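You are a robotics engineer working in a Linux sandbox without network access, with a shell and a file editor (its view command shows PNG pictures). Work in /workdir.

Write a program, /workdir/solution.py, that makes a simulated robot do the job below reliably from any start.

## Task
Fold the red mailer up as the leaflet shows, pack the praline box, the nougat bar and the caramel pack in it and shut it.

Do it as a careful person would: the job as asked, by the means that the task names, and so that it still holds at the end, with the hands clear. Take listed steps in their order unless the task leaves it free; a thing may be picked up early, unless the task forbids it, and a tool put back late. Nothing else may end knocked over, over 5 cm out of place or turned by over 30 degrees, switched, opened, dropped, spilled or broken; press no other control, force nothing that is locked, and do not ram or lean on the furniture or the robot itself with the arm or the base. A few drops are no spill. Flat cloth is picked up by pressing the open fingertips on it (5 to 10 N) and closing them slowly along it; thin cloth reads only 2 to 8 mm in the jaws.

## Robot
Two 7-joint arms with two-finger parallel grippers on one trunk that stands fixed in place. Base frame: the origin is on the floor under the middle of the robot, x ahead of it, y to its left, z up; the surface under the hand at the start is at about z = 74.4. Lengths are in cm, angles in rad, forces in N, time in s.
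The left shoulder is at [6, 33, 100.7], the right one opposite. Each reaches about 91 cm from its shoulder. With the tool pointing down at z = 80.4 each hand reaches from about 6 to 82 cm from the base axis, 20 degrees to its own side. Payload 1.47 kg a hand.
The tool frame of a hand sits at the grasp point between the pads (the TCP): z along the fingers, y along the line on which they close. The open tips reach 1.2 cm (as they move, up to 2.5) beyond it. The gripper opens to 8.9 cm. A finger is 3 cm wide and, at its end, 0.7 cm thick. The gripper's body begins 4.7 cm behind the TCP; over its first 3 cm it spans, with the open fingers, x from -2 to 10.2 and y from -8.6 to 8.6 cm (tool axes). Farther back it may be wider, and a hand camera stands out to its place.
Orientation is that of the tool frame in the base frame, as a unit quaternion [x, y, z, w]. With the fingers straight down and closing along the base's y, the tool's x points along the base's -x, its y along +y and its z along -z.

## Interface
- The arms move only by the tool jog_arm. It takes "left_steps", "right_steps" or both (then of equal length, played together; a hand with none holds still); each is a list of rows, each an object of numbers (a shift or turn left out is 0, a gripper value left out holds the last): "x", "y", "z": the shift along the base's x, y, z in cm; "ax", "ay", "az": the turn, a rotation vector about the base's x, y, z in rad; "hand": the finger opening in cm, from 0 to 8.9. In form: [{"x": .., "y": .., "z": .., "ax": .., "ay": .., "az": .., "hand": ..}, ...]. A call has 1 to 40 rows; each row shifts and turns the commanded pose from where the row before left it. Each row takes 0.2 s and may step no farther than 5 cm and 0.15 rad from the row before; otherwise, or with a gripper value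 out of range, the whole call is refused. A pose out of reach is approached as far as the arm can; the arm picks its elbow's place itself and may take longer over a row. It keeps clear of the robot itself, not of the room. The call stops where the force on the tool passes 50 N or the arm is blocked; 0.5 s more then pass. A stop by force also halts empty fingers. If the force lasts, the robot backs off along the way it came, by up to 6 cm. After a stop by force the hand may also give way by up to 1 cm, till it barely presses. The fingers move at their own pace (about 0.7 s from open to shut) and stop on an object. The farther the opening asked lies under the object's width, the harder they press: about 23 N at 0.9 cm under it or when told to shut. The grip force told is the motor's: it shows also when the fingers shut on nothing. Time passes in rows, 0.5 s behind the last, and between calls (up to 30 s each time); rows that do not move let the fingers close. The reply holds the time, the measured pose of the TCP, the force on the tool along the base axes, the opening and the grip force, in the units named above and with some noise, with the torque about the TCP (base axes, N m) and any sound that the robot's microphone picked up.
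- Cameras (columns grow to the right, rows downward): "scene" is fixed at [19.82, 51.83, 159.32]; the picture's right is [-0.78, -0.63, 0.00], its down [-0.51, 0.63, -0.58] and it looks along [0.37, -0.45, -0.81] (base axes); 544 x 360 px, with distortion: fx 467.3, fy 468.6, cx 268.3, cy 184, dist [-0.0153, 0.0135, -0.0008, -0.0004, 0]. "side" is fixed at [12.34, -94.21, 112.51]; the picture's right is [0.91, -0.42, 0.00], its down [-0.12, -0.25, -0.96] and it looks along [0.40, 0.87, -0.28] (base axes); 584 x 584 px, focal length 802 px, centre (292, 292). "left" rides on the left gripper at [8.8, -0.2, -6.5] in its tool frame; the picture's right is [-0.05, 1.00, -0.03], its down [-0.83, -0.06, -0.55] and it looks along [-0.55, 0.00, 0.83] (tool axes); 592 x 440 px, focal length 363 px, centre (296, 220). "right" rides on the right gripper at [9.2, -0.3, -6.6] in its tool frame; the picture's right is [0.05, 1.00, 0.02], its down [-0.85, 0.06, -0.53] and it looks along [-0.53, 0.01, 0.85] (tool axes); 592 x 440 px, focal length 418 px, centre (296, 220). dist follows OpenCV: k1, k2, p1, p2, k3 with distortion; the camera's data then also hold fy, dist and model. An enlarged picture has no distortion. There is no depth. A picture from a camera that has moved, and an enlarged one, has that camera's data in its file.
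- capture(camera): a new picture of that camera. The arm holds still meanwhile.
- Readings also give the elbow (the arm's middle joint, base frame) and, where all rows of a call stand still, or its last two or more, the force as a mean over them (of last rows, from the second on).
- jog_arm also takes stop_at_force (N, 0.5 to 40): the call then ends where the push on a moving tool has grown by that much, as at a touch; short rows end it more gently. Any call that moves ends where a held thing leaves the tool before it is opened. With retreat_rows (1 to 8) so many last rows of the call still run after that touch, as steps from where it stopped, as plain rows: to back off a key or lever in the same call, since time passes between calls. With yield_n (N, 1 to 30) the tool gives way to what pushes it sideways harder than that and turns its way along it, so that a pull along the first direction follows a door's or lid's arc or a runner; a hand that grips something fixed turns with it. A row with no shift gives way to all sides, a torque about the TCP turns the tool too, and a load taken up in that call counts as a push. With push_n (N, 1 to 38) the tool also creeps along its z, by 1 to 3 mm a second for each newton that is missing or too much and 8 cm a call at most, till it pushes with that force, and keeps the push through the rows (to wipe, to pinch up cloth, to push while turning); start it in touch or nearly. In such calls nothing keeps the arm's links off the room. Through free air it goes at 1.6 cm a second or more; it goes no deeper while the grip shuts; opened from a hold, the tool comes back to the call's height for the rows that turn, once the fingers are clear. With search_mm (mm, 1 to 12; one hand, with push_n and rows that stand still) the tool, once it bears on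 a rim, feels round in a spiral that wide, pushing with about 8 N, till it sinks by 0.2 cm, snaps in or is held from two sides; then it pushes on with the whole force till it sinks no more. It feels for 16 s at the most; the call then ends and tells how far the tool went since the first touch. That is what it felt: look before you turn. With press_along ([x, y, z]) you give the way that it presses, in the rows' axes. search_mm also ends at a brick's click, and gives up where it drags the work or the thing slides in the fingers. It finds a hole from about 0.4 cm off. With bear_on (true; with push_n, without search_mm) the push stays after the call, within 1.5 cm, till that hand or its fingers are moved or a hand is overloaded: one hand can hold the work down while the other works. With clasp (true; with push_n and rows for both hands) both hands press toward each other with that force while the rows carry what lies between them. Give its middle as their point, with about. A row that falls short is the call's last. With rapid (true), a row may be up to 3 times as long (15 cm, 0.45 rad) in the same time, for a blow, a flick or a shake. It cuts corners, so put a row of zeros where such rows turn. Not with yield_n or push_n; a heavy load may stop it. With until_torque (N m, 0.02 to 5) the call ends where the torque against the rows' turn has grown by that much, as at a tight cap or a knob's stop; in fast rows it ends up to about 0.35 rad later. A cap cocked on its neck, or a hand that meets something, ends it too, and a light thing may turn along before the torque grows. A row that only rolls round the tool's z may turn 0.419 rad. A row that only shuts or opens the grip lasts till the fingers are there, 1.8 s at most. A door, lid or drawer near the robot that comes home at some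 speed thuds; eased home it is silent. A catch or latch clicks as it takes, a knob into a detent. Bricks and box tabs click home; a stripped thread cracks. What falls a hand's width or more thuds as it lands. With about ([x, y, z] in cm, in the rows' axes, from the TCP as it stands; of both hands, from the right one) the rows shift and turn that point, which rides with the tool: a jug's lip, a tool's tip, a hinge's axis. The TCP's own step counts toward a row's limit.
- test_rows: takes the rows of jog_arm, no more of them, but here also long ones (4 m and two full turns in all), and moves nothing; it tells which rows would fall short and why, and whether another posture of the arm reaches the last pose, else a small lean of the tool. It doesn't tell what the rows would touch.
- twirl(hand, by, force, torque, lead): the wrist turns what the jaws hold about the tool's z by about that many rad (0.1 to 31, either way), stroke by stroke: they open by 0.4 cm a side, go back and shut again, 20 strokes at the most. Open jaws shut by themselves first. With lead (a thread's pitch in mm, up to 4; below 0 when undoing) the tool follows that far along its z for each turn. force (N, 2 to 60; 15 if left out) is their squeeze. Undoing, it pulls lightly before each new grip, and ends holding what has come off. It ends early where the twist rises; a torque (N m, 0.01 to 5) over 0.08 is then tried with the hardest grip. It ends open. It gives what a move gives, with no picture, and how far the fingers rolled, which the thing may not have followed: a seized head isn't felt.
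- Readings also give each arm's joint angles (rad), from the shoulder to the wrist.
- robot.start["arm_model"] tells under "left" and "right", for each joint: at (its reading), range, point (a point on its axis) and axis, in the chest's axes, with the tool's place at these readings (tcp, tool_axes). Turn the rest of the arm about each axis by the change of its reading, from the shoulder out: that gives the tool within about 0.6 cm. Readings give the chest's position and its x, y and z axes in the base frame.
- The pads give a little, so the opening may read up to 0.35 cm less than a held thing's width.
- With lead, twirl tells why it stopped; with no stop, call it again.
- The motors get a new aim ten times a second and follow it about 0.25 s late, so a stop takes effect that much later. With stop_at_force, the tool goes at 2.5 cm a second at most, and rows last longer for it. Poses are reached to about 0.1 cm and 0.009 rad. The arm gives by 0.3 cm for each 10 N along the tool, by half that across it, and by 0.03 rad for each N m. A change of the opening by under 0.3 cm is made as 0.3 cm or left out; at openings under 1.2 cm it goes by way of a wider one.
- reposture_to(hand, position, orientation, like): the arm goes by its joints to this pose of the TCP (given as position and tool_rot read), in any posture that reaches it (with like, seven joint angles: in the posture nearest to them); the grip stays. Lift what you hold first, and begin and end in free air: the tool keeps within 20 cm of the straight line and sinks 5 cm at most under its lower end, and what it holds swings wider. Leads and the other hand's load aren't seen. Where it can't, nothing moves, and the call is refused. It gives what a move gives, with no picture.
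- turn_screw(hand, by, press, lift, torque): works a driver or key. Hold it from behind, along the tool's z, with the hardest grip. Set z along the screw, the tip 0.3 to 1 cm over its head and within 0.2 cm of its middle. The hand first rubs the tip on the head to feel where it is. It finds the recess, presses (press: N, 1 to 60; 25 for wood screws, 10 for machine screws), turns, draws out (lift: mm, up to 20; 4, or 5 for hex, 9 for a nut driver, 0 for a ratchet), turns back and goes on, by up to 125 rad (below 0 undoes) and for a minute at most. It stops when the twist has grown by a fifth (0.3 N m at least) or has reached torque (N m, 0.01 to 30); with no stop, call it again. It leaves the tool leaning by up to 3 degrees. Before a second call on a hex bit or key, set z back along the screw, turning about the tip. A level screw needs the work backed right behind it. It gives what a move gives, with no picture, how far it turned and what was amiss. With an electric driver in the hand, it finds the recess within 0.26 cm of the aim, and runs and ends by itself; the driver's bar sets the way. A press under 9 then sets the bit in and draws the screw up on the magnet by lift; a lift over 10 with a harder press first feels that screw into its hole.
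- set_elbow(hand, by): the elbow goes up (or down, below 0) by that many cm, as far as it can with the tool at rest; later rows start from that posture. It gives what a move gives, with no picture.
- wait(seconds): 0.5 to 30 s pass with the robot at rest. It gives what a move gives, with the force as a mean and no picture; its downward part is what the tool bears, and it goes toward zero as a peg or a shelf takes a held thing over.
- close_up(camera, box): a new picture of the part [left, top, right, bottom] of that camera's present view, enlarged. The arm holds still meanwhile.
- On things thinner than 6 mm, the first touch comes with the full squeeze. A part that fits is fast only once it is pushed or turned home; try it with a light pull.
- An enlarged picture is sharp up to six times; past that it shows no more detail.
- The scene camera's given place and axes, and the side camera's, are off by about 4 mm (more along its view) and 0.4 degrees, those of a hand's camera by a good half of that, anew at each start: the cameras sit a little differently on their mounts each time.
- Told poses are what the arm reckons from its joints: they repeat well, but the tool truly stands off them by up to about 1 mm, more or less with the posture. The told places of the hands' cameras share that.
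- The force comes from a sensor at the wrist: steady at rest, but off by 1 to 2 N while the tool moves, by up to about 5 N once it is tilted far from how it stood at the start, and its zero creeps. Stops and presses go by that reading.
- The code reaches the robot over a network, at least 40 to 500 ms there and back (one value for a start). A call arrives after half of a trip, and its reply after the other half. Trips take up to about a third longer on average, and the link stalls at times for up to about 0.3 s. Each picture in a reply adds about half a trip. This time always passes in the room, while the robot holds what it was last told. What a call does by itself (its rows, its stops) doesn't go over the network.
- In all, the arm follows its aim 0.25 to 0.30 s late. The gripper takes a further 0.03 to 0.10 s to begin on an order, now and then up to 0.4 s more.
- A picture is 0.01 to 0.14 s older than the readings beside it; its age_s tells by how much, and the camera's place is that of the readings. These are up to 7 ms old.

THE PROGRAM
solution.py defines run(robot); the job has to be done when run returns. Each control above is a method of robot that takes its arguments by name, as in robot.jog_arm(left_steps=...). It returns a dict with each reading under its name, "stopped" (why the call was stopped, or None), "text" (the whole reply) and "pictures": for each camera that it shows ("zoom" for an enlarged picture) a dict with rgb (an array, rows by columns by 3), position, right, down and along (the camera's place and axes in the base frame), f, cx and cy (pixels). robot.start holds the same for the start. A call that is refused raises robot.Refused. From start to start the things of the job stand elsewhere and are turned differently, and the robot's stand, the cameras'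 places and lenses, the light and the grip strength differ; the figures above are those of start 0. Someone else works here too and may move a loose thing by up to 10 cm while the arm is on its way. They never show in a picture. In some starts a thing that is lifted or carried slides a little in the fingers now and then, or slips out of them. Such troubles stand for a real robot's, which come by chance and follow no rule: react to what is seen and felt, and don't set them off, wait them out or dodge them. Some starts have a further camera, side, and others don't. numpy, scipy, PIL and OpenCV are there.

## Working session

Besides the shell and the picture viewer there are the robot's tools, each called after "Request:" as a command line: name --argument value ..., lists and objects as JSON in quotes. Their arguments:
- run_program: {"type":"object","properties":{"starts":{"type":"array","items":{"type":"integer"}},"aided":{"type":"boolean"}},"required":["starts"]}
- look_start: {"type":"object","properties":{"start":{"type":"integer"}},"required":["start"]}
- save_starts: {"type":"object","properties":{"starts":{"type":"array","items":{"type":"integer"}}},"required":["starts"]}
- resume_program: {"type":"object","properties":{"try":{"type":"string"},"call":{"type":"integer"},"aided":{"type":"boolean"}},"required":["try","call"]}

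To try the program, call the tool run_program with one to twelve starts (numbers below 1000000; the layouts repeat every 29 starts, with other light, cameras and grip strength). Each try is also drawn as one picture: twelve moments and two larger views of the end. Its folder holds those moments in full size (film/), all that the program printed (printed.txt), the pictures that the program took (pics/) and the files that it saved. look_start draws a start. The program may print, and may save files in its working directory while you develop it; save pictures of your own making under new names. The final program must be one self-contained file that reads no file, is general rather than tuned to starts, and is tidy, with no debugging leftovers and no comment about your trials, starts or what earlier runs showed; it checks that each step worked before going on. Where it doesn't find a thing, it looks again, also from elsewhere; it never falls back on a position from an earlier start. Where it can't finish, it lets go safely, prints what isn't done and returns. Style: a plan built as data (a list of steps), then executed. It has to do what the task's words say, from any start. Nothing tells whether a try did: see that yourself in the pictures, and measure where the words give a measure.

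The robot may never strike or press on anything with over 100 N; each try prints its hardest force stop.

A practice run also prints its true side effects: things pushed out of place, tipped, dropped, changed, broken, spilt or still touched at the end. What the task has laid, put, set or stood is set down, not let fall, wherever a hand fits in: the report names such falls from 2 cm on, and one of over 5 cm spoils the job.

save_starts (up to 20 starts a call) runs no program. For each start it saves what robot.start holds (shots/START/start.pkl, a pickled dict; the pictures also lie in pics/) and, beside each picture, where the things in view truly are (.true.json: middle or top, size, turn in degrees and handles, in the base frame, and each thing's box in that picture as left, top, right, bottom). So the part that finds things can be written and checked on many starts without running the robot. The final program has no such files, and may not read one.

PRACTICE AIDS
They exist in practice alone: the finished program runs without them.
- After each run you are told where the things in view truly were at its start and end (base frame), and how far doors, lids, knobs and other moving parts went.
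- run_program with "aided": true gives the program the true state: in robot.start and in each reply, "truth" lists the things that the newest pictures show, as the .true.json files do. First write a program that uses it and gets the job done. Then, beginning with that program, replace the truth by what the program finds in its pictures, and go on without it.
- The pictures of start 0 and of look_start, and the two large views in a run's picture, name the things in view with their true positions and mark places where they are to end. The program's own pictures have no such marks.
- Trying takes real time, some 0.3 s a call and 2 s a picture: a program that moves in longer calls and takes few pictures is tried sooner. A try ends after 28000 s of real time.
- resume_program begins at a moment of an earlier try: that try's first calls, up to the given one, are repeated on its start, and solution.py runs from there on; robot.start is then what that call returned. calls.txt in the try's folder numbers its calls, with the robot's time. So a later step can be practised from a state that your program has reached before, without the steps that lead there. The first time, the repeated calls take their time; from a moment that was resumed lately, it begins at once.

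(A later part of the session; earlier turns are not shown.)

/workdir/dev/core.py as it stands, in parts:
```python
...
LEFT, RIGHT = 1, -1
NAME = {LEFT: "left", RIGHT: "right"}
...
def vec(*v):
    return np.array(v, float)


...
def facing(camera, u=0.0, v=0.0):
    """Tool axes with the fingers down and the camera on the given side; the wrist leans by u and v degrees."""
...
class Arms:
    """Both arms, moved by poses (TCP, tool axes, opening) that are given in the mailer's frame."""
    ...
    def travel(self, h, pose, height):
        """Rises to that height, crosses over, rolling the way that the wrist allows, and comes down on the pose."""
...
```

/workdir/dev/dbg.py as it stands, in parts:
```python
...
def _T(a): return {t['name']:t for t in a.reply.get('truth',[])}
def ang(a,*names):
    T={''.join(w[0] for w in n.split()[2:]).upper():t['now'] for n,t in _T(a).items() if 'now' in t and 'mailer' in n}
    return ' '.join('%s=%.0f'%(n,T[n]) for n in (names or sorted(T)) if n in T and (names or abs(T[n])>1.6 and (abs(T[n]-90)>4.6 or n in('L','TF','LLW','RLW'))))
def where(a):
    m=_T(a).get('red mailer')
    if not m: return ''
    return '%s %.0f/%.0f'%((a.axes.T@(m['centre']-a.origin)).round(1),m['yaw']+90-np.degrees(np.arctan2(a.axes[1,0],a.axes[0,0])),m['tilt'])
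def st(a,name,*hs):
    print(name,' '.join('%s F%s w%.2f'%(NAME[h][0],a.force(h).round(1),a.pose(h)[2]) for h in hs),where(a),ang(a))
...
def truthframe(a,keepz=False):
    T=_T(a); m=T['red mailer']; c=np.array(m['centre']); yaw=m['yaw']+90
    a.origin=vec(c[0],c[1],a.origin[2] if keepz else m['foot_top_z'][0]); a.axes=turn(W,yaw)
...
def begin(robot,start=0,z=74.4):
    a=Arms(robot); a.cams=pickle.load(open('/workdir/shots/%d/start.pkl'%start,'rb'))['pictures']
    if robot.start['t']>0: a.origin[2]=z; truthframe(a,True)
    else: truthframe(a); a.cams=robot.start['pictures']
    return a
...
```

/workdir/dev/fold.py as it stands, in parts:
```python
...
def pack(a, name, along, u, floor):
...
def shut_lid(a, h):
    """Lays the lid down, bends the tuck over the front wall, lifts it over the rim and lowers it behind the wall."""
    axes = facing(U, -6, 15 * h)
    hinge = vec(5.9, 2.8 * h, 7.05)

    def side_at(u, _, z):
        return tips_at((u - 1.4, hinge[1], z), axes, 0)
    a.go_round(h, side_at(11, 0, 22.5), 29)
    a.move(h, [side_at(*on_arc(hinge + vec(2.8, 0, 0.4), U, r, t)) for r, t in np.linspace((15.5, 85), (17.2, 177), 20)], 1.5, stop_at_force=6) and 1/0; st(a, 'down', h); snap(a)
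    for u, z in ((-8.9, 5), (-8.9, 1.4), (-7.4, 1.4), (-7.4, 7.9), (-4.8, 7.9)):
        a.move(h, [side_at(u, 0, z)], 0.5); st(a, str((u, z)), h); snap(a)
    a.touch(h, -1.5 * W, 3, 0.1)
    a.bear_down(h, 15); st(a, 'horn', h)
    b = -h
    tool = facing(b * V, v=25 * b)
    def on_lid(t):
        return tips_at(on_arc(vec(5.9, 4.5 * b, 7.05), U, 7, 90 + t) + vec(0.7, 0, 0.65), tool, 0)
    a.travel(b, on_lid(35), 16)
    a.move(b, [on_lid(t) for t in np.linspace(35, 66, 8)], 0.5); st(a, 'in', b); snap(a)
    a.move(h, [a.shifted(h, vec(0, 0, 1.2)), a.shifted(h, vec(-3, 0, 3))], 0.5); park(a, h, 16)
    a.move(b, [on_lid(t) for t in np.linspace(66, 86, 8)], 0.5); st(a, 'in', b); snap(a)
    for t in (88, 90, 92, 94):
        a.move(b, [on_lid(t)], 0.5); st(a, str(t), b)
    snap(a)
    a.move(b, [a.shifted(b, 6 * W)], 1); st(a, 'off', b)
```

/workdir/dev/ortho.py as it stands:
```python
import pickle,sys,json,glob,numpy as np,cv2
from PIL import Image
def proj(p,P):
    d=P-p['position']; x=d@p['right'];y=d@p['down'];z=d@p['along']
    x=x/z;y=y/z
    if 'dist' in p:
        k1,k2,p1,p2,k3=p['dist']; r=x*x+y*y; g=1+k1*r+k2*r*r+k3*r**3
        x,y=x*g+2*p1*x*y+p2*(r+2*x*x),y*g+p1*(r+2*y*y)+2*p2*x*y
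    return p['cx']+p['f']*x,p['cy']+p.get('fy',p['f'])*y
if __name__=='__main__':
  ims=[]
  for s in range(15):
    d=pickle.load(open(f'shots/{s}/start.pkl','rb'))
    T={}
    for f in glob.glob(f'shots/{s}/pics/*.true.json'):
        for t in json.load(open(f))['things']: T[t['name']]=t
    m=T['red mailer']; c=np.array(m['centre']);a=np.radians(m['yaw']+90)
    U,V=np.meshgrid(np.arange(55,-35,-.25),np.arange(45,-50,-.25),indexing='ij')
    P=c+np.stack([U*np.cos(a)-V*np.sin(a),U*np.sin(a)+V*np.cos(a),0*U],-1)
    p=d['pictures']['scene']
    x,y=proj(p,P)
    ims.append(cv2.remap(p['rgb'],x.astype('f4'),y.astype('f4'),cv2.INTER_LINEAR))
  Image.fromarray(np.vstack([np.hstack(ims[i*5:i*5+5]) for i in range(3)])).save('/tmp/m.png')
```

View /tmp/m.png

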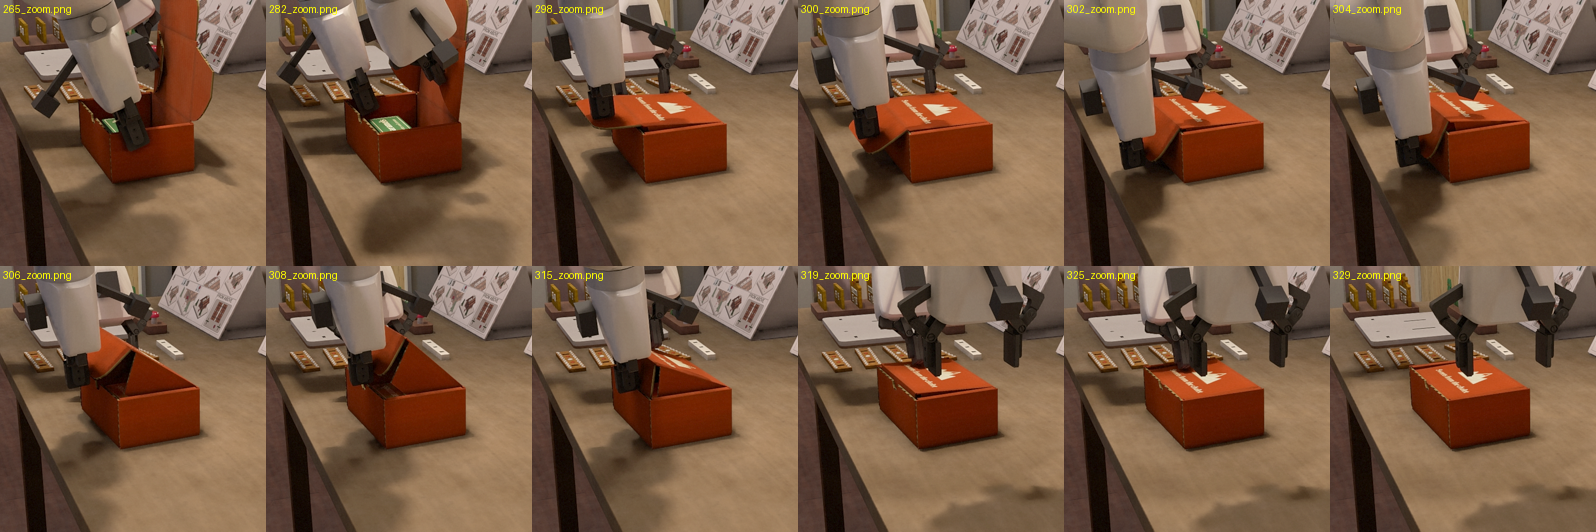

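```bash
cd /workdir; python3 - <<'E'
s=open('dev/fold.py').read()
s=s.replace("axes = facing(U, -6, 15 * h)","axes = facing(U, -10, 10 * h)")
s=s.replace("((-8.9, 5), (-8.9, 1.4), (-7.4, 1.4), (-7.4, 7.9), (-4.8, 7.9))","((-9.2, 5), (-9.0, 2.0), (-7.4, 2.6), (-7.2, 7.9), (-4.7, 7.9))")
open('dev/fold.py','w').write(s)
E
cat > dev/e6.py <<'E'
LOG=[]; _rows=Arms.rows; CUR=['']
def rows(a,h,poses):
    for q,t,o in poses: LOG.append((CUR[0],h,a.axes.T@(q-a.origin),a.axes.T@t,o,a.reply[NAME[h]+'_joint angles']))
    return _rows(a,h,poses)
Arms.rows=rows
def snap(*k,**w): pass
import builtins
_f=open('log.txt','w')
def print(*k): builtins.print(*k,file=_f,flush=True)
def run(robot):
    a=begin(robot); L,R=LEFT,RIGHT
    def tf(a): truthframe(a,True)
    def packs(a):
        a.reply['truth']=list({**seen,**_T(a)}.values())
        z=0.3
        for k in (('praline box',-U,0.25),('nougat bar',-V,-1.1),('caramel pack',-V,-1.1)):
            a.reply['truth']=list({**seen,**_T(a)}.values()); z=pack(a,*k,z)
    def see(a):
        a.travel(R,(vec(5,-30,32),facing(U),None),32); seen.update(_T(a)); seen.update({t['name']:t for t in a.robot.capture(camera='right')['truth']})
    seen=_T(a)
    plan=[(park,L),(hold_base,R),(lift_wall,L,-1,25,60),(crease_wall,R,-1),(hold_base,R),(tf,),(lift_wall,L,1,15,60),(crease_wall,R,1),
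      (park,R,14),(hold_base,L),(tf,),(fold_ear,R,1),(fold_ear,R,-1),(park,L,14),(hold_base,R),(tf,),(fold_ear,L,1),(fold_ear,L,-1),(park,L,14),(tf,),(lift_side,L),(clamp_ears,R),
      (roll_side,L),(park,R,16),(hold_inside,L),(tf,),(lift_side,R),(hold_rim,L),(roll_side,R),(park,L,16),(park,R,16),(tf,),(see,),(packs,),(tf,),
      (hold_wall,R),(fold_wing,L),(hold_wall,L),(let_go,R,3),(fold_wing,R),(let_go,L,3),(park,L,14),(hold_rim,L),(shut_lid,R),(park,L)]
    try:
        for i,(f,*k) in enumerate(plan):
            CUR[0]='%d %s%s'%(i,f.__name__,k); print('==',CUR[0]); f(a,*k)
        builtins.print('done',where(a),ang(a))
    except Exception as e: builtins.print('TROUBLE',CUR[0],repr(e)); st(a,'',LEFT,RIGHT)
    pickle.dump(LOG,open('poses.pkl','wb'))
E
dev/mk e6.py
```

```text
(no output)
```

Request:
run_program --starts '[0,3,9,12]' --aided true

```text
start 0: the program ran to its end; ended at 460 s after 154 calls; force stops 0; side effects: sweets box is still touched; picture: runs/046_start0/film.png
truly, at the start (base frame, cm): red mailer middle [42.8, 3.3, 74.5], turned -87.0 degrees; praline box middle [51.5, -40.5, 75.2], turned -27.0 degrees; red mailer inside top [43.2, 3.3, 74.7], turned -87.0 degrees; nougat bar middle [48.7, -27.8, 75.1], turned -26.0 degrees; caramel pack middle [35.9, -27.1, 75.2], turned 119.0 degrees; red mailer front wall middle [33.5, 2.8, 74.5], turned to 0.0 degrees (shut 90.0, open 0.0); red mailer left front ear middle [32.9, 14.4, 74.5], turned to -0.0 degrees (shut 90.0, open 0.0); red mailer left outer wall middle [42.1, 16.1, 74.5], turned to -0.0 degrees (shut 90.0, open 0.0); red mailer back wall middle [52.1, 3.8, 74.5], turned to -0.0 degrees (shut 90.0, open 0.0); red mailer right front ear middle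 [34.2, -8.8, 74.5], turned to -0.0 degrees (shut 90.0, open 0.0); red mailer right outer wall middle [43.5, -9.5, 74.5], turned to -0.0 degrees (shut 90.0, open 0.0); red mailer left wall top middle [41.9, 19.9, 74.5], turned to 0.0 degrees (shut 90.0, open 0.0); red mailer left back ear middle [51.4, 15.4, 74.5], turned to 0.0 degrees (shut 90.0, open 0.0); red mailer right wall top middle [43.7, -13.3, 74.5], turned to 0.0 degrees (shut 90.0, open 0.0); red mailer right back ear middle [52.6, -7.8, 74.5], turned to 0.0 degrees (shut 90.0, open 0.0); red mailer left inner wall middle [41.7, 23.6, 74.5], turned to 0.0 degrees (shut 90.0, open 0.0)
truly, at the end (base frame, cm): red mailer middle [43.6, 3.8, 74.5], turned -88.0 degrees; praline box middle [51.5, -40.5, 75.2], turned -27.0 degrees; red mailer inside top [44.0, 3.8, 74.7], turned -88.0 degrees; nougat bar middle [48.7, -27.8, 75.1], turned -26.0 degrees; caramel pack middle [35.9, -27.1, 75.2], turned 119.0 degrees; red mailer right inner wall middle [44.4, -16.5, 74.6], turned to -0.4 degrees (shut 90.0, open 0.0); red mailer front wall middle [37.8, 3.6, 78.0], turned to 91.0 degrees (shut 90.0, open 0.0); red mailer right wall top middle [44.2, -12.8, 74.6], turned to -0.5 degrees (shut 90.0, open 0.0); red mailer back wall middle [49.5, 4.0, 78.0], turned to 90.0 degrees (shut 90.0, open 0.0); red mailer left inner wall middle [43.3, 12.4, 78.0], turned to 86.3 degrees (shut 90.0, open 0.0); red mailer right outer wall middle [44.1, -9.0, 74.6], turned to 0.5 degrees (shut 90.0, open 0.0); red mailer left outer wall middle [43.3, 13.1, 78.0], turned to 89.6 degrees (shut 90.0, open 0.0); red mailer left front ear middle [40.1, 12.7, 77.8], turned to 89.5 degrees (shut 90.0, open 0.0); red mailer left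 back ear middle [46.6, 12.9, 77.8], turned to 89.5 degrees (shut 90.0, open 0.0); red mailer left wall top middle [43.3, 12.8, 81.4], turned to 93.1 degrees (shut 90.0, open 0.0); red mailer right front ear middle [40.8, -5.2, 77.8], turned to 92.3 degrees (shut 90.0, open 0.0)
truly, parts that move: red mailer front wall turns from 90 (shut) to 0 (open) degrees: 0 at the start, 0 to 132.6 on the way, 91 at the end; red mailer left front ear turns from 90 (shut) to 0 (open) degrees: -0 at the start, -0 to 158.4 on the way, 89.5 at the end; red mailer left outer wall turns from 90 (shut) to 0 (open) degrees: -0 at the start, -6.4 to 90.5 on the way, 89.6 at the end; red mailer back wall turns from 90 (shut) to 0 (open) degrees: -0 at the start, -0.1 to 132.1 on the way, 90 at the end; red mailer right front ear turns from 90 (shut) to 0 (open) degrees: -0 at the start, -2.4 to 154.7 on the way, 92.3 at the end; red mailer right outer wall turns from 90 (shut) to 0 (open) degrees: -0 at the start, -0 to 3.2 on the way, 0.5 at the end; red mailer left wall top turns from 90 (shut) to 0 (open) degrees: 0 at the start, -1.6 to 93.8 on the way, 93.1 at the end; red mailer left back ear turns from 90 (shut) to 0 (open) degrees: 0 at the start, 0 to 153.3 on the way, 89.5 at the end
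TROUBLE 26 lift_side[-1] Trouble('nothing')

start 3: the program ran to its end; ended at 74 s after 25 calls; force stops 0; side effects: sweets box front is still touched; sweets box does not stay where it was left; picture: runs/046_start3/film.png
truly, at the start (base frame, cm): red mailer middle [49.6, 13.0, 73.8], turned -78.0 degrees; praline box middle [60.7, -12.6, 74.5], turned -121.0 degrees; red mailer inside top [50.0, 13.0, 74.0], turned -78.0 degrees; nougat bar middle [59.7, -27.4, 74.5], turned 31.0 degrees; caramel pack middle [37.2, -17.5, 74.4], turned 102.0 degrees; red mailer front wall middle [40.5, 11.0, 73.8], turned to 0.0 degrees (shut 90.0, open 0.0); red mailer left front ear middle [38.1, 22.3, 73.8], turned to -0.0 degrees (shut 90.0, open 0.0); red mailer right front ear middle [43.1, -0.4, 73.8], turned to -0.0 degrees (shut 90.0, open 0.0); red mailer left outer wall middle [46.9, 25.5, 73.8], turned to -0.0 degrees (shut 90.0, open 0.0); red mailer right outer wall middle [52.4, 0.5, 73.8], turned to -0.0 degrees (shut 90.0, open 0.0); red mailer back wall middle [58.8, 15.0, 73.8], turned to -0.0 degrees (shut 90.0, open 0.0); red mailer left wall top middle [46.0, 29.2, 73.8], turned to -0.0 degrees (shut 90.0, open 0.0); red mailer right wall top middle [53.2, -3.2, 73.8], turned to 0.0 degrees (shut 90.0, open 0.0); red mailer left back ear middle [56.1, 26.3, 73.8], turned to 0.0 degrees (shut 90.0, open 0.0); red mailer right back ear middle [61.1, 3.6, 73.8], turned to 0.0 degrees (shut 90.0, open 0.0); red mailer left inner wall middle [45.2, 32.8, 73.8], turned to -0.0 degrees (shut 90.0, open 0.0)
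truly, at the end (base frame, cm): red mailer middle [49.6, 13.5, 74.6], turned -78.0 degrees; praline box middle [60.7, -12.6, 74.5], turned -121.0 degrees; red mailer inside top [50.0, 13.6, 74.8], turned -78.0 degrees; nougat bar middle [59.7, -27.4, 74.5], turned 31.0 degrees; caramel pack middle [37.2, -17.5, 74.4], turned 102.0 degrees; red mailer front wall middle [45.2, 12.3, 77.8], turned to 113.5 degrees (shut 90.0, open 0.0); red mailer right front ear middle [47.5, 1.0, 76.9], turned to -1.0 degrees (shut 90.0, open 0.0); red mailer right outer wall middle [52.3, 1.0, 73.9], turned to 1.9 degrees (shut 90.0, open 0.0); red mailer right wall top middle [53.0, -2.7, 73.8], turned to 1.9 degrees (shut 90.0, open 0.0); red mailer back wall middle [58.8, 15.4, 74.6], turned to -0.2 degrees (shut 90.0, open 0.0); red mailer right back ear middle [61.0, 4.0, 73.9], turned to 1.4 degrees (shut 90.0, open 0.0); red mailer left inner wall middle [45.4, 33.2, 73.8], turned to 3.3 degrees (shut 90.0, open 0.0); red mailer left front ear middle [44.2, 23.5, 77.8], turned to 35.2 degrees (shut 90.0, open 0.0); red mailer left wall top middle [46.2, 29.5, 73.8], turned to 8.4 degrees (shut 90.0, open 0.0); red mailer right inner wall middle [53.8, -6.4, 73.8], turned to 0.1 degrees (shut 90.0, open 0.0); red mailer left outer wall middle [47.0, 25.9, 74.6], turned to -15.4 degrees (shut 90.0, open 0.0)
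truly, parts that move: red mailer front wall turns from 90 (shut) to 0 (open) degrees: 0 at the start, 0 to 113.5 on the way, 113.5 at the end; red mailer left front ear turns from 90 (shut) to 0 (open) degrees: -0 at the start, -0 to 68 on the way, 35.2 at the end; red mailer right front ear turns from 90 (shut) to 0 (open) degrees: -0 at the start, -1 to -0 on the way, -1 at the end; red mailer left outer wall turns from 90 (shut) to 0 (open) degrees: -0 at the start, -15.6 to -0 on the way, -15.4 at the end; red mailer right outer wall turns from 90 (shut) to 0 (open) degrees: -0 at the start, -0 to 1.9 on the way, 1.9 at the end; red mailer back wall turns from 90 (shut) to 0 (open) degrees: -0 at the start, -0.2 to 0.9 on the way, -0.2 at the end; red mailer left wall top turns from 90 (shut) to 0 (open) degrees: -0 at the start, -0 to 8.5 on the way, 8.4 at the end; red mailer right wall top turns from 90 (shut) to 0 (open) degrees: 0 at the start, 0 to 1.9 on the way, 1.9 at the end
TROUBLE 3 crease_wall[-1, -1] Trouble('a pose is out of reach')

start 9: the program ran to its end; ended at 49 s after 14 calls; force stops 0; side effects: sweets box is still touched; sweets box left front ear is still touched; picture: runs/046_start9/film.png
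truly, at the start (base frame, cm): red mailer middle [43.8, 24.8, 74.6], turned -71.0 degrees; praline box middle [62.9, -10.2, 75.2], turned -171.0 degrees; red mailer inside top [44.2, 25.0, 74.7], turned -71.0 degrees; nougat bar middle [42.9, -5.2, 75.2], turned -174.0 degrees; caramel pack middle [37.4, -23.4, 75.2], turned -169.0 degrees; red mailer back wall middle [52.7, 27.8, 74.6], turned to -0.0 degrees (shut 90.0, open 0.0); red mailer left outer wall middle [39.7, 37.0, 74.6], turned to -0.0 degrees (shut 90.0, open 0.0); red mailer left back ear middle [48.8, 38.8, 74.6], turned to 0.0 degrees (shut 90.0, open 0.0); red mailer front wall middle [34.9, 21.9, 74.6], turned to 0.0 degrees (shut 90.0, open 0.0); red mailer left wall top middle [38.5, 40.6, 74.6], turned to 0.0 degrees (shut 90.0, open 0.0); red mailer left front ear middle [31.3, 32.9, 74.6], turned to -0.0 degrees (shut 90.0, open 0.0); red mailer right outer wall middle [47.9, 12.7, 74.6], turned to -0.0 degrees (shut 90.0, open 0.0); red mailer right back ear middle [56.2, 16.8, 74.6], turned to 0.0 degrees (shut 90.0, open 0.0); red mailer lid middle [61.4, 30.7, 74.6], turned to -0.0 degrees (shut 90.0, open 0.0); red mailer left inner wall middle [37.3, 44.1, 74.6], turned to 0.0 degrees (shut 90.0, open 0.0); red mailer left lid wing middle [58.0, 41.0, 74.6], turned to 0.0 degrees (shut 90.0, open 0.0)
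truly, at the end (base frame, cm): red mailer middle [43.9, 24.9, 74.6], turned -71.0 degrees; praline box middle [62.9, -10.2, 75.2], turned -171.0 degrees; red mailer inside top [44.3, 25.0, 74.7], turned -71.0 degrees; nougat bar middle [42.9, -5.2, 75.2], turned -174.0 degrees; caramel pack middle [37.4, -23.4, 75.2], turned -169.0 degrees; red mailer left front ear middle [31.9, 31.5, 77.0], turned to 64.9 degrees (shut 90.0, open 0.0); red mailer right outer wall middle [48.0, 12.8, 74.6], turned to 0.0 degrees (shut 90.0, open 0.0); red mailer back wall middle [52.7, 27.9, 74.6], turned to 0.0 degrees (shut 90.0, open 0.0); red mailer front wall middle [35.0, 21.9, 74.6], turned to 0.7 degrees (shut 90.0, open 0.0); red mailer left outer wall middle [39.8, 37.0, 74.6], turned to 0.0 degrees (shut 90.0, open 0.0); red mailer right back ear middle [56.3, 16.8, 74.6], turned to 0.0 degrees (shut 90.0, open 0.0); red mailer right front ear middle [38.9, 10.9, 74.6], turned to 0.0 degrees (shut 90.0, open 0.0); red mailer right wall top middle [49.2, 9.2, 74.6], turned to -0.0 degrees (shut 90.0, open 0.0); red mailer left wall top middle [38.6, 40.6, 74.6], turned to -0.0 degrees (shut 90.0, open 0.0); red mailer left inner wall middle [37.4, 44.1, 74.6], turned to -0.0 degrees (shut 90.0, open 0.0); red mailer right inner wall middle [50.4, 5.7, 74.6], turned to -0.0 degrees (shut 90.0, open 0.0)
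truly, parts that move: red mailer back wall turns from 90 (shut) to 0 (open) degrees: -0 at the start, -0 to -0 on the way, 0 at the end; red mailer left outer wall turns from 90 (shut) to 0 (open) degrees: -0 at the start, -0 to -0 on the way, 0 at the end; red mailer left back ear turns from 90 (shut) to 0 (open) degrees: 0 at the start, 0 to 0 on the way, 0 at the end; red mailer front wall turns from 90 (shut) to 0 (open) degrees: 0 at the start, 0 to 0.7 on the way, 0.7 at the end; red mailer left wall top turns from 90 (shut) to 0 (open) degrees: 0 at the start, 0 to 0 on the way, -0 at the end; red mailer left front ear turns from 90 (shut) to 0 (open) degrees: -0 at the start, -0 to 69.3 on the way, 64.9 at the end; red mailer right outer wall turns from 90 (shut) to 0 (open) degrees: -0 at the start, -0 to -0 on the way, 0 at the end; red mailer right back ear turns from 90 (shut) to 0 (open) degrees: 0 at the start, 0 to 0 on the way, 0 at the end
TROUBLE 2 lift_wall[1, -1, 25, 60] Trouble('a pose is out of reach')

start 12: the program ran to its end; ended at 39 s after 13 calls; force stops 0; side effects: sweets box is still touched; sweets box left front ear is still touched; picture: runs/046_start12/film.png
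truly, at the start (base frame, cm): red mailer middle [34.3, 18.2, 74.8], turned -87.0 degrees; praline box middle [51.4, -15.2, 75.5], turned 44.0 degrees; red mailer inside top [34.7, 18.2, 75.0], turned -87.0 degrees; nougat bar middle [37.4, -12.7, 75.4], turned 76.0 degrees; caramel pack middle [50.8, -0.5, 75.4], turned -3.0 degrees; red mailer left back ear middle [42.9, 30.2, 74.8], turned to 0.0 degrees (shut 90.0, open 0.0); red mailer left lid wing middle [52.3, 29.9, 74.8], turned to 0.0 degrees (shut 90.0, open 0.0); red mailer back wall middle [43.6, 18.6, 74.8], turned to -0.0 degrees (shut 90.0, open 0.0); red mailer lid middle [52.8, 19.1, 74.8], turned to -0.0 degrees (shut 90.0, open 0.0); red mailer left outer wall middle [33.7, 31.0, 74.8], turned to -0.0 degrees (shut 90.0, open 0.0); red mailer left wall top middle [33.5, 34.7, 74.8], turned to 0.0 degrees (shut 90.0, open 0.0); red mailer left inner wall middle [33.3, 38.5, 74.8], turned to 0.0 degrees (shut 90.0, open 0.0); red mailer tuck flap middle [61.6, 19.5, 74.8], turned to -0.0 degrees (shut 90.0, open 0.0); red mailer left front ear middle [24.5, 29.3, 74.8], turned to -0.0 degrees (shut 90.0, open 0.0); red mailer right back ear middle [44.1, 7.0, 74.8], turned to 0.0 degrees (shut 90.0, open 0.0); red mailer right lid wing middle [53.4, 8.3, 74.8], turned to 0.0 degrees (shut 90.0, open 0.0)
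truly, at the end (base frame, cm): red mailer middle [34.3, 18.2, 74.8], turned -87.0 degrees; praline box middle [51.4, -15.2, 75.5], turned 44.0 degrees; red mailer inside top [34.7, 18.3, 75.0], turned -87.0 degrees; nougat bar middle [37.4, -12.7, 75.4], turned 76.0 degrees; caramel pack middle [50.8, -0.5, 75.4], turned -3.0 degrees; red mailer left front ear middle [24.6, 29.4, 74.8], turned to -0.0 degrees (shut 90.0, open 0.0); red mailer front wall middle [25.0, 17.8, 74.8], turned to 0.0 degrees (shut 90.0, open 0.0); red mailer right outer wall middle [35.0, 5.5, 74.8], turned to 0.0 degrees (shut 90.0, open 0.0); red mailer back wall middle [43.7, 18.7, 74.8], turned to 0.0 degrees (shut 90.0, open 0.0); red mailer left outer wall middle [33.7, 31.0, 74.8], turned to 0.0 degrees (shut 90.0, open 0.0); red mailer left wall top middle [33.5, 34.8, 74.8], turned to -0.0 degrees (shut 90.0, open 0.0); red mailer right front ear middle [25.7, 6.2, 74.8], turned to 0.0 degrees (shut 90.0, open 0.0); red mailer right back ear middle [44.1, 7.1, 74.8], turned to 0.0 degrees (shut 90.0, open 0.0); red mailer right wall top middle [35.2, 1.7, 74.8], turned to -0.0 degrees (shut 90.0, open 0.0); red mailer left inner wall middle [33.3, 38.5, 74.8], turned to -0.0 degrees (shut 90.0, open 0.0); red mailer right inner wall middle [35.4, -2.0, 74.8], turned to -0.0 degrees (shut 90.0, open 0.0)
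truly, parts that move: red mailer left back ear turns from 90 (shut) to 0 (open) degrees: 0 at the start, 0 to 0 on the way, 0 at the end; red mailer left lid wing turns from 90 (shut) to 0 (open) degrees: 0 at the start, 0 to 0 on the way, 0 at the end; red mailer back wall turns from 90 (shut) to 0 (open) degrees: -0 at the start, -0 to -0 on the way, 0 at the end; red mailer lid turns from 90 (shut) to 0 (open) degrees: -0 at the start, -0 to -0 on the way, 0 at the end; red mailer left outer wall turns from 90 (shut) to 0 (open) degrees: -0 at the start, -0 to -0 on the way, 0 at the end; red mailer left wall top turns from 90 (shut) to 0 (open) degrees: 0 at the start, 0 to 0 on the way, -0 at the end; red mailer left inner wall turns from 90 (shut) to 0 (open) degrees: 0 at the start, 0 to 0 on the way, -0 at the end; red mailer tuck flap turns from 90 (shut) to 0 (open) degrees: -0 at the start, -0 to -0 on the way, -0 at the end
TROUBLE 2 lift_wall[1, -1, 25, 60] Trouble('no edge')
```

```bash
cd /workdir; nproc; ls -l --time-style=full-iso runs/046_*/{log.txt,poses.pkl,film.png,solution.py} | awk '{print $7,$9}'; for s in 0 3 9 12; do echo "--- $s"; cat runs/046_start$s/log.txt | cut -c1-330 | tail -n $([ $s = 0 ] && echo 200 || echo 6); done
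```

```text
2
00:00:00.000000000 runs/046_start0/film.png
11:30:49.590024543 runs/046_start0/log.txt
11:30:49.598024543 runs/046_start0/poses.pkl
11:18:34.554546748 runs/046_start0/solution.py
00:00:00.000000000 runs/046_start12/film.png
11:19:36.453999940 runs/046_start12/log.txt
11:19:36.458064709 runs/046_start12/poses.pkl
11:18:46.921618421 runs/046_start12/solution.py
00:00:00.000000000 runs/046_start3/film.png
11:20:57.978002920 runs/046_start3/log.txt
11:20:57.982002920 runs/046_start3/poses.pkl
11:18:48.067639853 runs/046_start3/solution.py
00:00:00.000000000 runs/046_start9/film.png
11:19:49.898000432 runs/046_start9/log.txt
11:19:49.902000432 runs/046_start9/poses.pkl
11:18:42.107767628 runs/046_start9/solution.py
--- 0
== 0 park[1]
== 1 hold_base[-1]
hold r F[-1.9  1.7 24.9] w5.32 [0.  0.  0.1] -0/0 
== 2 lift_wall[1, -1, 25, 60]
taken l F[-0.1 -0.9  1.1] w0.32 [0.  0.  0.1] -0/0 LFE=65
up l F[-3.7 -0.1 -2.9] w0.32 [ 0.1 -0.   0.1] -0/0 FW=59 LFE=64
== 3 crease_wall[-1, -1]
both r F[ 0.8 -0.8 -0.4] w0.28 l F[-0.7 -0.6  1.3] w0.28 [ 0.2 -0.   0.2] -0/1 FW=58 LFE=64
rest l F[-1.1 -0.3  0.3] w5.04 [ 0.2 -0.   0.2] -0/1 FW=58 LFE=35
over r F[1.3 1.2 2.9] w0.28 [ 0.4 -0.   0.4] -1/2 FW=132 LFE=8 LIW=2 LOW=-6 LWT=2 RBE=2 RFE=-2 ROW=2
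rest r F[ 0.2 -0.5  0.2] w3.00 [0.1 0.1 0.1] -0/0 FW=79 LFE=16
== 4 hold_base[-1]
hold r F[-1.6  1.5 24.8] w5.32 [0.1 0.1 0.1] -0/0 FW=78 LFE=16
== 5 tf[]
== 6 lift_wall[1, 1, 15, 60]
taken l F[-0.3 -0.5  1. ] w0.32 [0.  0.  0.1] -0/0 FW=78 LBE=65
up l F[-0.2  0.8  4. ] w0.32 [0.  0.  0.1] 1/0 BW=58 FW=78 LBE=65 LFE=16
== 7 crease_wall[-1, 1]
both r F[0.2 0.4 0.5] w0.32 l F[-0.7 -0.5  2.3] w0.32 [-0.1  0.   0.1] -0/0 BW=58 LBE=65 LFE=16
rest l F[-0.6 -0.2  1.6] w5.04 [-0.1 -0.1  0.1] -0/0 LBE=36 LFE=16
over r F[ 2.3 -0.5  3.9] w0.40 [-0.2  0.1  0.7] 1/3 BW=130 FW=77 LIW=3 RBE=-3 ROW=2
rest r F[ 0.1 -0.   0. ] w3.00 [0.4 0.3 0.1] -2/0 LFE=16
== 8 park[-1, 14]
== 9 hold_base[1]
hold l F[-3.3  1.  26.2] w5.28 [0.4 0.2 0.1] -2/0 BW=74 FW=77 LBE=16 LFE=16
== 10 tf[]
== 11 fold_ear[-1, 1]
168 r F[-0.1 -1.1  0. ] w0.00 [0.  0.  0.1] 0/0 BW=62 FW=77 LBE=16 LFE=16 RBE=155
rest  [0.  0.  0.1] 0/0 BW=62 FW=77 LBE=16 LFE=16
== 12 fold_ear[-1, -1]
168 r F[0.7 0.3 0. ] w0.00 [0.  0.  0.1] 0/0 BW=69 FW=67 LBE=16 LFE=16 RFE=155
rest  [0.  0.  0.1] 0/0 BW=69 FW=66 LBE=16 LFE=16 RBE=75
== 13 park[1, 14]
== 14 hold_base[-1]
hold r F[-2.  -1.  25.1] w5.32 [0.  0.1 0.1] 0/0 BW=69 FW=66 LBE=16 RBE=75
== 15 tf[]
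== 16 fold_ear[1, 1]
168 l F[-1.2  0.6  1. ] w0.00 [ 0.1 -0.1  0.1] 0/0 BW=59 FW=66 LBE=153 LFE=16 RBE=75
rest  [ 0.1 -0.1  0.1] 0/0 BW=55 FW=66 LFE=16 RBE=75
== 17 fold_ear[1, -1]
168 l F[-0.5  0.1  0.1] w0.00 [ 0.1 -0.1  0.1] 0/0 BW=55 FW=68 LFE=158 RBE=75
rest  [ 0.1 -0.1  0.1] 0/0 BW=55 FW=67 RBE=75
== 18 park[1, 14]
== 19 tf[]
== 20 lift_side[1]
taken l F[-0.3 -6.   0.6] w0.32 [0.  0.1 0.1] 0/0 BW=55 FW=67 LIW=48 LOW=8 LWT=8 RBE=75
45 l F[-0.1 -3.7 -6.6] w0.32 [-0.1  0.3  0.3] 1/1 BW=55 FW=67 LIW=30 LOW=46 LWT=4 RBE=75
88 l F[ 2.6  2.  -7.2] w0.32 [0.  0.2 0.6] 0/3 BW=55 FW=67 LIW=11 RBE=75 ROW=3
rest l F[-0.3  0.2 -0.1] w5.04 [-0.1  0.2  0.1] 0/0 BW=56 FW=67 LIW=26 LOW=49 LWT=2 RBE=75
== 21 clamp_ears[-1]
on ears r F[-0.4 -0.5  1.6] w8.92 [-0.1  0.2  0.1] 0/0 BW=58 FW=68 LIW=26 LWT=2 RBE=74
draw r F[ 0.8 -0.7  9.9] w7.92 [-0.1  0.2  0.1] 0/0 BW=77 LIW=26 LWT=2 RBE=76
draw r F[-0.7 -1.4 10.4] w6.40 [-0.1  0.2  0.1] 0/0 BW=83 LIW=26 LWT=2 RBE=76 RLW=-2
draw r F[-1.4 -0.1 10. ] w4.80 [0.1 0.2 0.1] 1/0 BW=84 LIW=26 LWT=2 RBE=77
draw r F[-0.3 -0.2 10.6] w3.60 [0.1 0.2 0.1] 1/0 L=-2 LIW=26 LWT=2 RBE=77
draw r F[-0.1 -1.2 10.3] w2.81 [0.1 0.3 0.1] 1/0 L=-2 LIW=26 LWT=2 RBE=77 RLW=-2
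== 22 roll_side[1]
rolled l F[-1.6 -1.4  5.1] w1.72 [0.2 0.2 0.1] 1/0 LIW=130 LWT=37 RBE=78 RFE=96 RLW=-2
press 4.32 l F[1.3 1.3 5.7] w1.20 [0.2 0.2 0.1] 1/0 LIW=123 LWT=54 RBE=78 RFE=96 RLW=-2
press 3.94 l F[ 0.3  2.5 10. ] w1.36 [0.2 0.2 0.1] 1/0 LIW=121 LWT=58 RBE=78 RFE=96 RLW=-2
press 3.72 l F[-6.7  7.5 28.5] w1.28 [0.2 0.2 0.1] 1/0 LIW=114 LWT=65 RBE=78 RFE=96 RLW=-2
press 3.69 l F[-5.1  8.1 28.1] w1.40 [0.2 0.2 0.1] 1/0 LIW=113 LWT=67 RBE=78 RFE=96 RLW=-2
press 3.68 l F[-4.5  9.9 29.8] w1.48 [0.2 0.2 0.1] 1/0 LIW=112 LWT=67 RBE=78 RFE=96 RLW=-2
   ! ['heard: click, click']
press 3.43 l F[-4.3  7.6 30.8] w1.56 [0.2 0.2 0.1] 1/0 RBE=78 RFE=96 RLW=-2
up l F[0.  0.3 0.4] w2.96 [0.1 0.2 0.1] 1/0 RBE=78 RFE=96 RLW=-2
== 23 park[-1, 16]
== 24 hold_inside[1]
hold l F[ 0.3 -0.7 24.5] w0.00 [0.2 0.2 0.1] 1/0 RBE=77
== 25 tf[]
== 26 lift_side[-1]
 l F[ 0.3 -0.7 24.8] w0.00 r F[ 0.3 -0.2  0. ] w0.00 [0.  0.  0.1] 0/0 
--- 3
up l F[-2.4 -0.8 -4.3] w0.32 [ 0.1 -0.   0.1] 0/0 FW=59 LFE=65
== 3 crease_wall[-1, -1]
both r F[2.  0.2 1.5] w0.28 l F[-1.5  0.1  0.2] w0.32 [ 0.2 -0.   0.2] 0/1 FW=58 LFE=64
rest l F[0.2 0.1 0.2] w4.96 [0.  0.  0.2] 0/0 FW=59 LFE=34
   ! ['right hand out of reach, approached as far as the arm can: row 12 (row 12: joint 1 at its end (1 is at the shoulder); short by 0.6 cm and 0.105 rad)']
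 l F[-0.1  0.   0.1] w8.56 r F[-1.8 -0.   7.5] w0.32 [0.1 0.5 1. ] 0/4 FW=113 LFE=35 LIW=3 LOW=-16 LWT=8 ROW=2 RWT=2
--- 9
== 0 park[1]
== 1 hold_base[-1]
hold r F[-3.  -1.1 24.5] w5.24 [0.1 0.1 0.2] 0/0 
== 2 lift_wall[1, -1, 25, 60]
   ! ['left hand out of reach, approached as far as the arm can: row 4 (row 4: joint 4 at its end (1 is at the shoulder); short by 0.5 cm and 0.07 rad)']
 l F[-0.1  1.3 -0.1] w4.05 r F[-4.1 -2.  26.2] w5.28 [0.1 0.1 0.2] 0/0 LFE=65
--- 12
== 0 park[1]
== 1 hold_base[-1]
hold r F[-2.4  0.4 23.9] w5.25 [0.  0.  0.1] -0/0 
== 2 lift_wall[1, -1, 25, 60]
 l F[0.  2.  4.4] w8.67 r F[-2.9 -0.5 25.5] w5.27 [0.  0.  0.1] -0/0 
```

```bash
cd /workdir; cat dev/geo.py | head -40; python3 - <<'E'
import pickle,numpy as np
np.set_printoptions(precision=2,suppress=True,linewidth=200)
d=pickle.load(open('shots/0/start.pkl','rb'))
for h in('left','right'):
    m=d['arm_model'][h]; print(h,{k:(v if k!='joints' else '') for k,v in m.items()})
    for j in m['joints']: print(j)
for s in (3,9,12):
    L=pickle.load(open(f'runs/046_start{s}/poses.pkl','rb')); last={}
    print('start',s)
    for n,h,p,t,o,q in L:
        if h not in last or np.abs(np.array(q)-last[h]).max()>0.35:
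            print(' ',n[:20],h,np.array(q),p,t[:,2]); last[h]=np.array(q)
E
```

```text
import pickle, json, glob, numpy as np, collections
np.set_printoptions(precision=2,suppress=True)
A=collections.defaultdict(lambda:collections.defaultdict(list))
for s in range(15):
    T={}
    for f in glob.glob(f'shots/{s}/pics/*.true.json'):
        for t in json.load(open(f))['things']: T[t['name']]=t
    m=T['red mailer']; c=np.array(m['centre']); 
    d=np.array(T['red mailer left wall top']['centre'])-c if 'red mailer left wall top' in T else c-np.array(T['red mailer right wall top']['centre'])
    a=np.arctan2(d[1],d[0])-np.pi/2
    R=np.array([[np.cos(a),np.sin(a),0],[-np.sin(a),np.cos(a),0],[0,0,1]])
    for n,t in T.items():
        if 'pivot' in t:
            A[n]['c'].append(R@(t['centre']-c)); A[n]['p'].append(R@(t['pivot']-c)); A[n]['a'].append(R@t['axis']); A[n]['now'].append([t['now']]);A[n]['so'].append(t['shut_open'])
            if 'handles' in t: A[n]['h'].append(R@(t['handles'][0]-c))
for n in sorted(A):
    print(n,len(A[n]['c']),{k:np.mean(v,0) for k,v in A[n].items()}, np.max(np.abs(A[n]['now'])))
left {'at': [0.65956, -0.14137, 0.05306, 1.85598, 0.00716, 1.42576, -2.43107], 'range': [[-3.05433, 3.05433], [-2.02458, 2.05949], [-3.05433, 3.05433], [-0.05236, 3.15905], [-3.05433, 3.05433], [-1.65806, 3.10669], [-3.05433, 3.05433]], 'point': [[6.0, 33.0, 0.0], [6.0, 33.0, 0.0], [2.74, 35.53, 29.01], [6.67, 32.13, 29.75], [33.15, 9.24, 32.5], [33.15, 9.24, 32.5], [38.92, 4.27, 22.81]], 'axis': [[0.0, 0.0, -1.0], [0.6128, 0.7903, 0.0], [0.1114, -0.0864, -0.99], [0.6534, 0.7569, 0.0075], [-0.7498, 0.6459, 0.1434], [0.6527, 0.7576, 0.0004], [-0.0012, 0.0005, 1.0]], 'slides': [False, False, False, False, False, False, False], 'tcp': [38.94, 4.27, 7.83], 'tool_axes':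 [[-1.0, 0.0006, -0.0012], [0.0006, 1.0, -0.0005], [0.0012, -0.0005, -1.0]]}Traceback (most recent call last):
  File "<stdin>", line 6, in <module>
KeyError: 'joints'
```

```bash
cd /workdir; python3 - <<'E'
import pickle,numpy as np
np.set_printoptions(precision=2,suppress=True,linewidth=200)
for s in (0,3,9,12):
    L=pickle.load(open(f'runs/046_start{s}/poses.pkl','rb')); last={}
    print('start',s)
    for n,h,p,t,o,q in L:
        if h not in last or np.abs(np.array(q)-last[h])[:6].max()>(0.7 if s==0 else 0.4):
            print(' ',n[:18],h,np.array(q)); last[h]=np.array(q)
for s in range(15):
    d=pickle.load(open(f'shots/{s}/start.pkl','rb')); print(s,np.array(d['left_joint angles']),np.array(d['right_joint angles']),np.array(d['left_position']).round(),np.array(d['right_position']).round())
E
```

```text
start 0
  0 park[1] 1 [ 0.66 -0.14  0.05  1.85  0.01  1.43 -2.43]
  1 hold_base[-1] -1 [-1.13 -0.61  0.68  2.19  0.37  1.46  2.55]
  1 hold_base[-1] -1 [-0.23  0.48  0.85  2.34 -0.15  0.31  2.17]
  2 lift_wall[1, -1, 1 [-0.19 -0.47  0.32  2.43  0.16  1.16  1.65]
  2 lift_wall[1, -1, 1 [ 0.31 -0.01  0.36  2.76  0.27  0.34  0.47]
  2 lift_wall[1, -1, 1 [ 0.39 -0.23  0.18  2.85  1.03  0.46 -0.3 ]
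  2 lift_wall[1, -1, 1 [ 0.02 -0.12  0.72  2.79  2.96  0.17 -2.04]
  3 crease_wall[-1,  -1 [-0.15 -0.53  1.4   2.81  0.91  0.11  1.9 ]
  3 crease_wall[-1,  -1 [-0.98 -0.32  2.14  2.74  0.71 -0.2   1.98]
  3 crease_wall[-1,  1 [0.12 0.24 0.13 2.31 0.59 1.09 0.21]
  3 crease_wall[-1,  -1 [-2.1  -0.87  2.42  1.57  0.87  1.7   1.63]
  3 crease_wall[-1,  -1 [-1.08 -0.24  1.97  2.54  0.67  0.33  1.81]
  4 hold_base[-1] -1 [-0.38 -0.27  1.23  2.57  0.58  0.47  1.88]
  4 hold_base[-1] -1 [-0.23  0.48  0.84  2.33 -0.11  0.31  2.14]
  7 crease_wall[-1,  -1 [-0.58  0.87  0.87  1.66  0.13  1.21  1.84]
  7 crease_wall[-1,  1 [-0.76  0.99  1.25  2.76  0.5  -1.04 -0.84]
  7 crease_wall[-1,  -1 [-0.84  0.98  1.03  2.77 -0.11 -0.75  1.06]
  7 crease_wall[-1,  -1 [-0.71  0.7   1.    2.15  0.19  0.63  1.6 ]
  9 hold_base[1] 1 [ 0.62 -0.38 -0.44  2.59 -0.2   0.9   1.96]
  9 hold_base[1] 1 [ 0.91  0.23 -0.34  2.42  0.92  0.45  1.39]
  11 fold_ear[-1, 1] -1 [-0.91 -0.53  1.17  2.44  0.58  1.01  1.39]
  11 fold_ear[-1, 1] -1 [-0.6   0.66  0.84  2.04  0.1   0.72  1.67]
  11 fold_ear[-1, 1] -1 [-0.51  0.39  1.02  2.64  0.25 -0.18  1.63]
  11 fold_ear[-1, 1] -1 [ 0.24  0.38  0.51  2.48  0.56 -0.28  1.55]
  12 fold_ear[-1, -1 -1 [-0.55  0.4   1.04  2.64  0.24 -0.16  1.62]
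  12 fold_ear[-1, -1 -1 [-1.93  0.51  2.18  2.58 -0.11  0.76  1.93]
  12 fold_ear[-1, -1 -1 [-2.    0.2   2.43  2.96 -0.35  0.05  2.3 ]
  12 fold_ear[-1, -1 -1 [-1.41 -0.11  2.03  2.62  0.79  0.36  1.46]
  16 fold_ear[1, 1] 1 [ 0.61 -0.34 -0.45  2.56 -0.18  0.89  1.88]
  16 fold_ear[1, 1] 1 [ 0.65  0.56 -0.71  2.02  1.    1.16  0.96]
  16 fold_ear[1, 1] 1 [ 1.02  0.13 -0.57  2.57  1.65  0.31  0.41]
  17 fold_ear[1, -1] 1 [ 0.49 -0.4  -0.45  2.62  0.25  0.87  1.49]
  17 fold_ear[1, -1] 1 [ 0.67 -0.32 -0.29  3.09  0.29  0.09  1.66]
  17 fold_ear[1, -1] 1 [ 0.94  0.22 -0.5   2.38  0.79  0.81  1.45]
  20 lift_side[1] 1 [ 0.69 -0.35 -0.53  2.56 -0.21  0.89  1.91]
  20 lift_side[1] 1 [ 1.16  0.21 -0.86  2.55  0.57  0.5  -0.18]
  20 lift_side[1] 1 [ 1.04  0.05 -0.47  2.25 -0.15  0.95  0.69]
  22 roll_side[1] 1 [ 1.18 -0.5  -1.04  2.68 -0.95  0.61 -2.22]
  22 roll_side[1] 1 [ 1.49  0.17 -0.96  2.59 -0.2   0.19 -2.37]
  24 hold_inside[1] 1 [ 1.56  0.39 -0.98  2.35  1.16  0.64  1.25]
  26 lift_side[-1] -1 [-0.78 -0.49  1.04  2.42  0.49  1.04  1.5 ]
  26 lift_side[-1] -1 [-0.44  0.33  0.82  2.44 -0.31  0.46  0.58]
start 3
  0 park[1] 1 [ 0.76 -0.12 -0.25  2.11 -0.03  1.15 -2.62]
  1 hold_base[-1] -1 [ 2.01 -0.78 -1.5   1.74 -0.78  1.49 -2.53]
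  1 hold_base[-1] -1 [ 3.05 -0.93 -2.24  1.77 -0.59  0.65  2.34]
  2 lift_wall[1, -1, 1 [-0.06 -0.35 -0.02  2.38 -0.01  1.1   1.7 ]
  2 lift_wall[1, -1, 1 [ 0.41  0.04 -0.02  2.73  0.29  0.33  0.32]
  2 lift_wall[1, -1, 1 [ 0.33 -0.14 -0.08  2.78  0.95  0.47 -0.4 ]
  2 lift_wall[1, -1, 1 [ 0.35 -0.04  0.05  2.77  2.76  0.2  -2.03]
  3 crease_wall[-1,  -1 [ 2.65 -1.9  -1.38  2.45 -2.2   1.78  3.06]
  3 crease_wall[-1,  1 [ 0.18  0.33 -0.18  2.2   0.61  1.19  0.11]
start 9
  0 park[1] 1 [ 1.51 -0.79 -1.06  2.16 -0.67  1.46 -2.44]
  0 park[1] 1 [-0.02 -0.59 -0.38  2.51 -0.22  1.21  1.65]
  1 hold_base[-1] -1 [ 0.79 -0.14 -0.28  2.04 -0.04  1.24 -2.62]
  1 hold_base[-1] -1 [ 1.09  0.81 -0.28  1.49  0.72  0.8   1.65]
  2 lift_wall[1, -1, 1 [ 0.58 -0.32 -0.67  3.02 -0.28  0.37  0.52]
start 12
  0 park[1] 1 [ 1.51 -0.76 -1.09  2.2  -0.67  1.4  -2.45]
  1 hold_base[-1] -1 [-0.87  0.47  1.34  1.8  -0.48  1.26 -2.54]
  1 hold_base[-1] -1 [ 0.44  0.5   0.54  2.17 -0.07  0.27  2.48]
  2 lift_wall[1, -1, 1 [-0.   -0.77 -0.28  2.62 -0.2   1.28  1.48]
  2 lift_wall[1, -1, 1 [ 0.99 -1.21 -1.39  3.14 -1.33  1.12  1.01]
0 [ 0.66 -0.14  0.05  1.85  0.01  1.43 -2.43] [-1.13 -0.61  0.68  2.19  0.37  1.46  2.55] [ 39.   4. 109.] [ 40. -41. 106.]
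1 [ 0.52 -0.09  0.    1.9   0.    1.33 -2.62] [ 1.12 -0.55 -0.66  2.22 -0.33  1.38 -2.54] [ 45.  10. 105.] [ 40. -23. 104.]
2 [ 1.25 -0.47 -0.73  2.12 -0.31  1.39 -2.5 ] [ 1.61 -0.6  -1.06  2.04 -0.52  1.44 -2.43] [ 42.  20. 105.] [ 46. -23. 104.]
3 [ 0.76 -0.12 -0.25  2.11 -0.03  1.15 -2.62] [ 2.01 -0.78 -1.5   1.74 -0.78  1.49 -2.53] [45. 12. 99.] [ 57. -30. 100.]
4 [ 1.44 -0.53 -0.82  2.   -0.38  1.52 -2.43] [ 0.59 -0.1  -0.07  2.03 -0.01  1.21 -2.62] [ 42.  20. 109.] [ 45. -11. 101.]
5 [ 0.9  -0.32 -0.62  2.17 -0.2   1.24 -2.78] [ 1.15 -0.3  -0.64  2.08 -0.18  1.32 -2.56] [ 45.  25. 101.] [ 43. -16. 104.]
6 [ 0.9  -0.27 -0.42  2.05 -0.12  1.34 -2.62] [ 1.16 -0.27 -0.67  2.16 -0.18  1.2  -2.56] [ 43.  17. 105.] [ 44. -16. 100.]
7 [ 1.56 -0.66 -1.18  2.22 -0.64  1.28 -2.46] [ 0.61 -0.1  -0.1   2.09 -0.01  1.15 -2.63] [46. 26. 96.] [ 45. -12.  99.]
8 [ 0.77 -0.13 -0.26  2.05 -0.04  1.22 -2.62] [ 1.16 -0.32 -0.67  2.16 -0.2   1.24 -2.55] [ 45.  12. 101.] [ 43. -17. 101.]
9 [ 1.51 -0.79 -1.06  2.16 -0.67  1.46 -2.44] [ 0.79 -0.14 -0.28  2.04 -0.04  1.24 -2.62] [ 45.  29. 101.] [ 45. -12. 102.]
10 [ 1.58 -0.92 -1.19  2.1  -0.83  1.52 -2.49] [ 0.53  0.02  0.07  1.79 -0.    1.33 -2.54] [48. 34. 99.] [ 46.  -5. 104.]
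11 [ 1.34 -0.48 -0.95  2.24 -0.41  1.22 -2.54] [ 1.15 -0.36 -0.66  2.15 -0.23  1.28 -2.55] [44. 23. 98.] [ 43. -18. 102.]
12 [ 1.51 -0.76 -1.09  2.2  -0.67  1.4  -2.45] [-0.87  0.47  1.34  1.8  -0.48  1.26 -2.54] [45. 28. 99.] [ 56. -20.  98.]
13 [ 1.19 -0.68 -0.69  2.21 -0.41  1.49 -2.49] [ 1.16 -0.26 -0.64  2.08 -0.15  1.27 -2.56] [ 39.  25. 106.] [ 44. -15. 103.]
14 [ 0.59 -0.11 -0.09  2.08 -0.01  1.17 -2.63] [ 1.6  -0.66 -0.91  2.05 -0.5   1.54 -2.31] [45. 12. 99.] [ 42. -20. 107.]
```

```bash
cd /workdir; python3 dev/ortho.py
```

```text
(no output)
```

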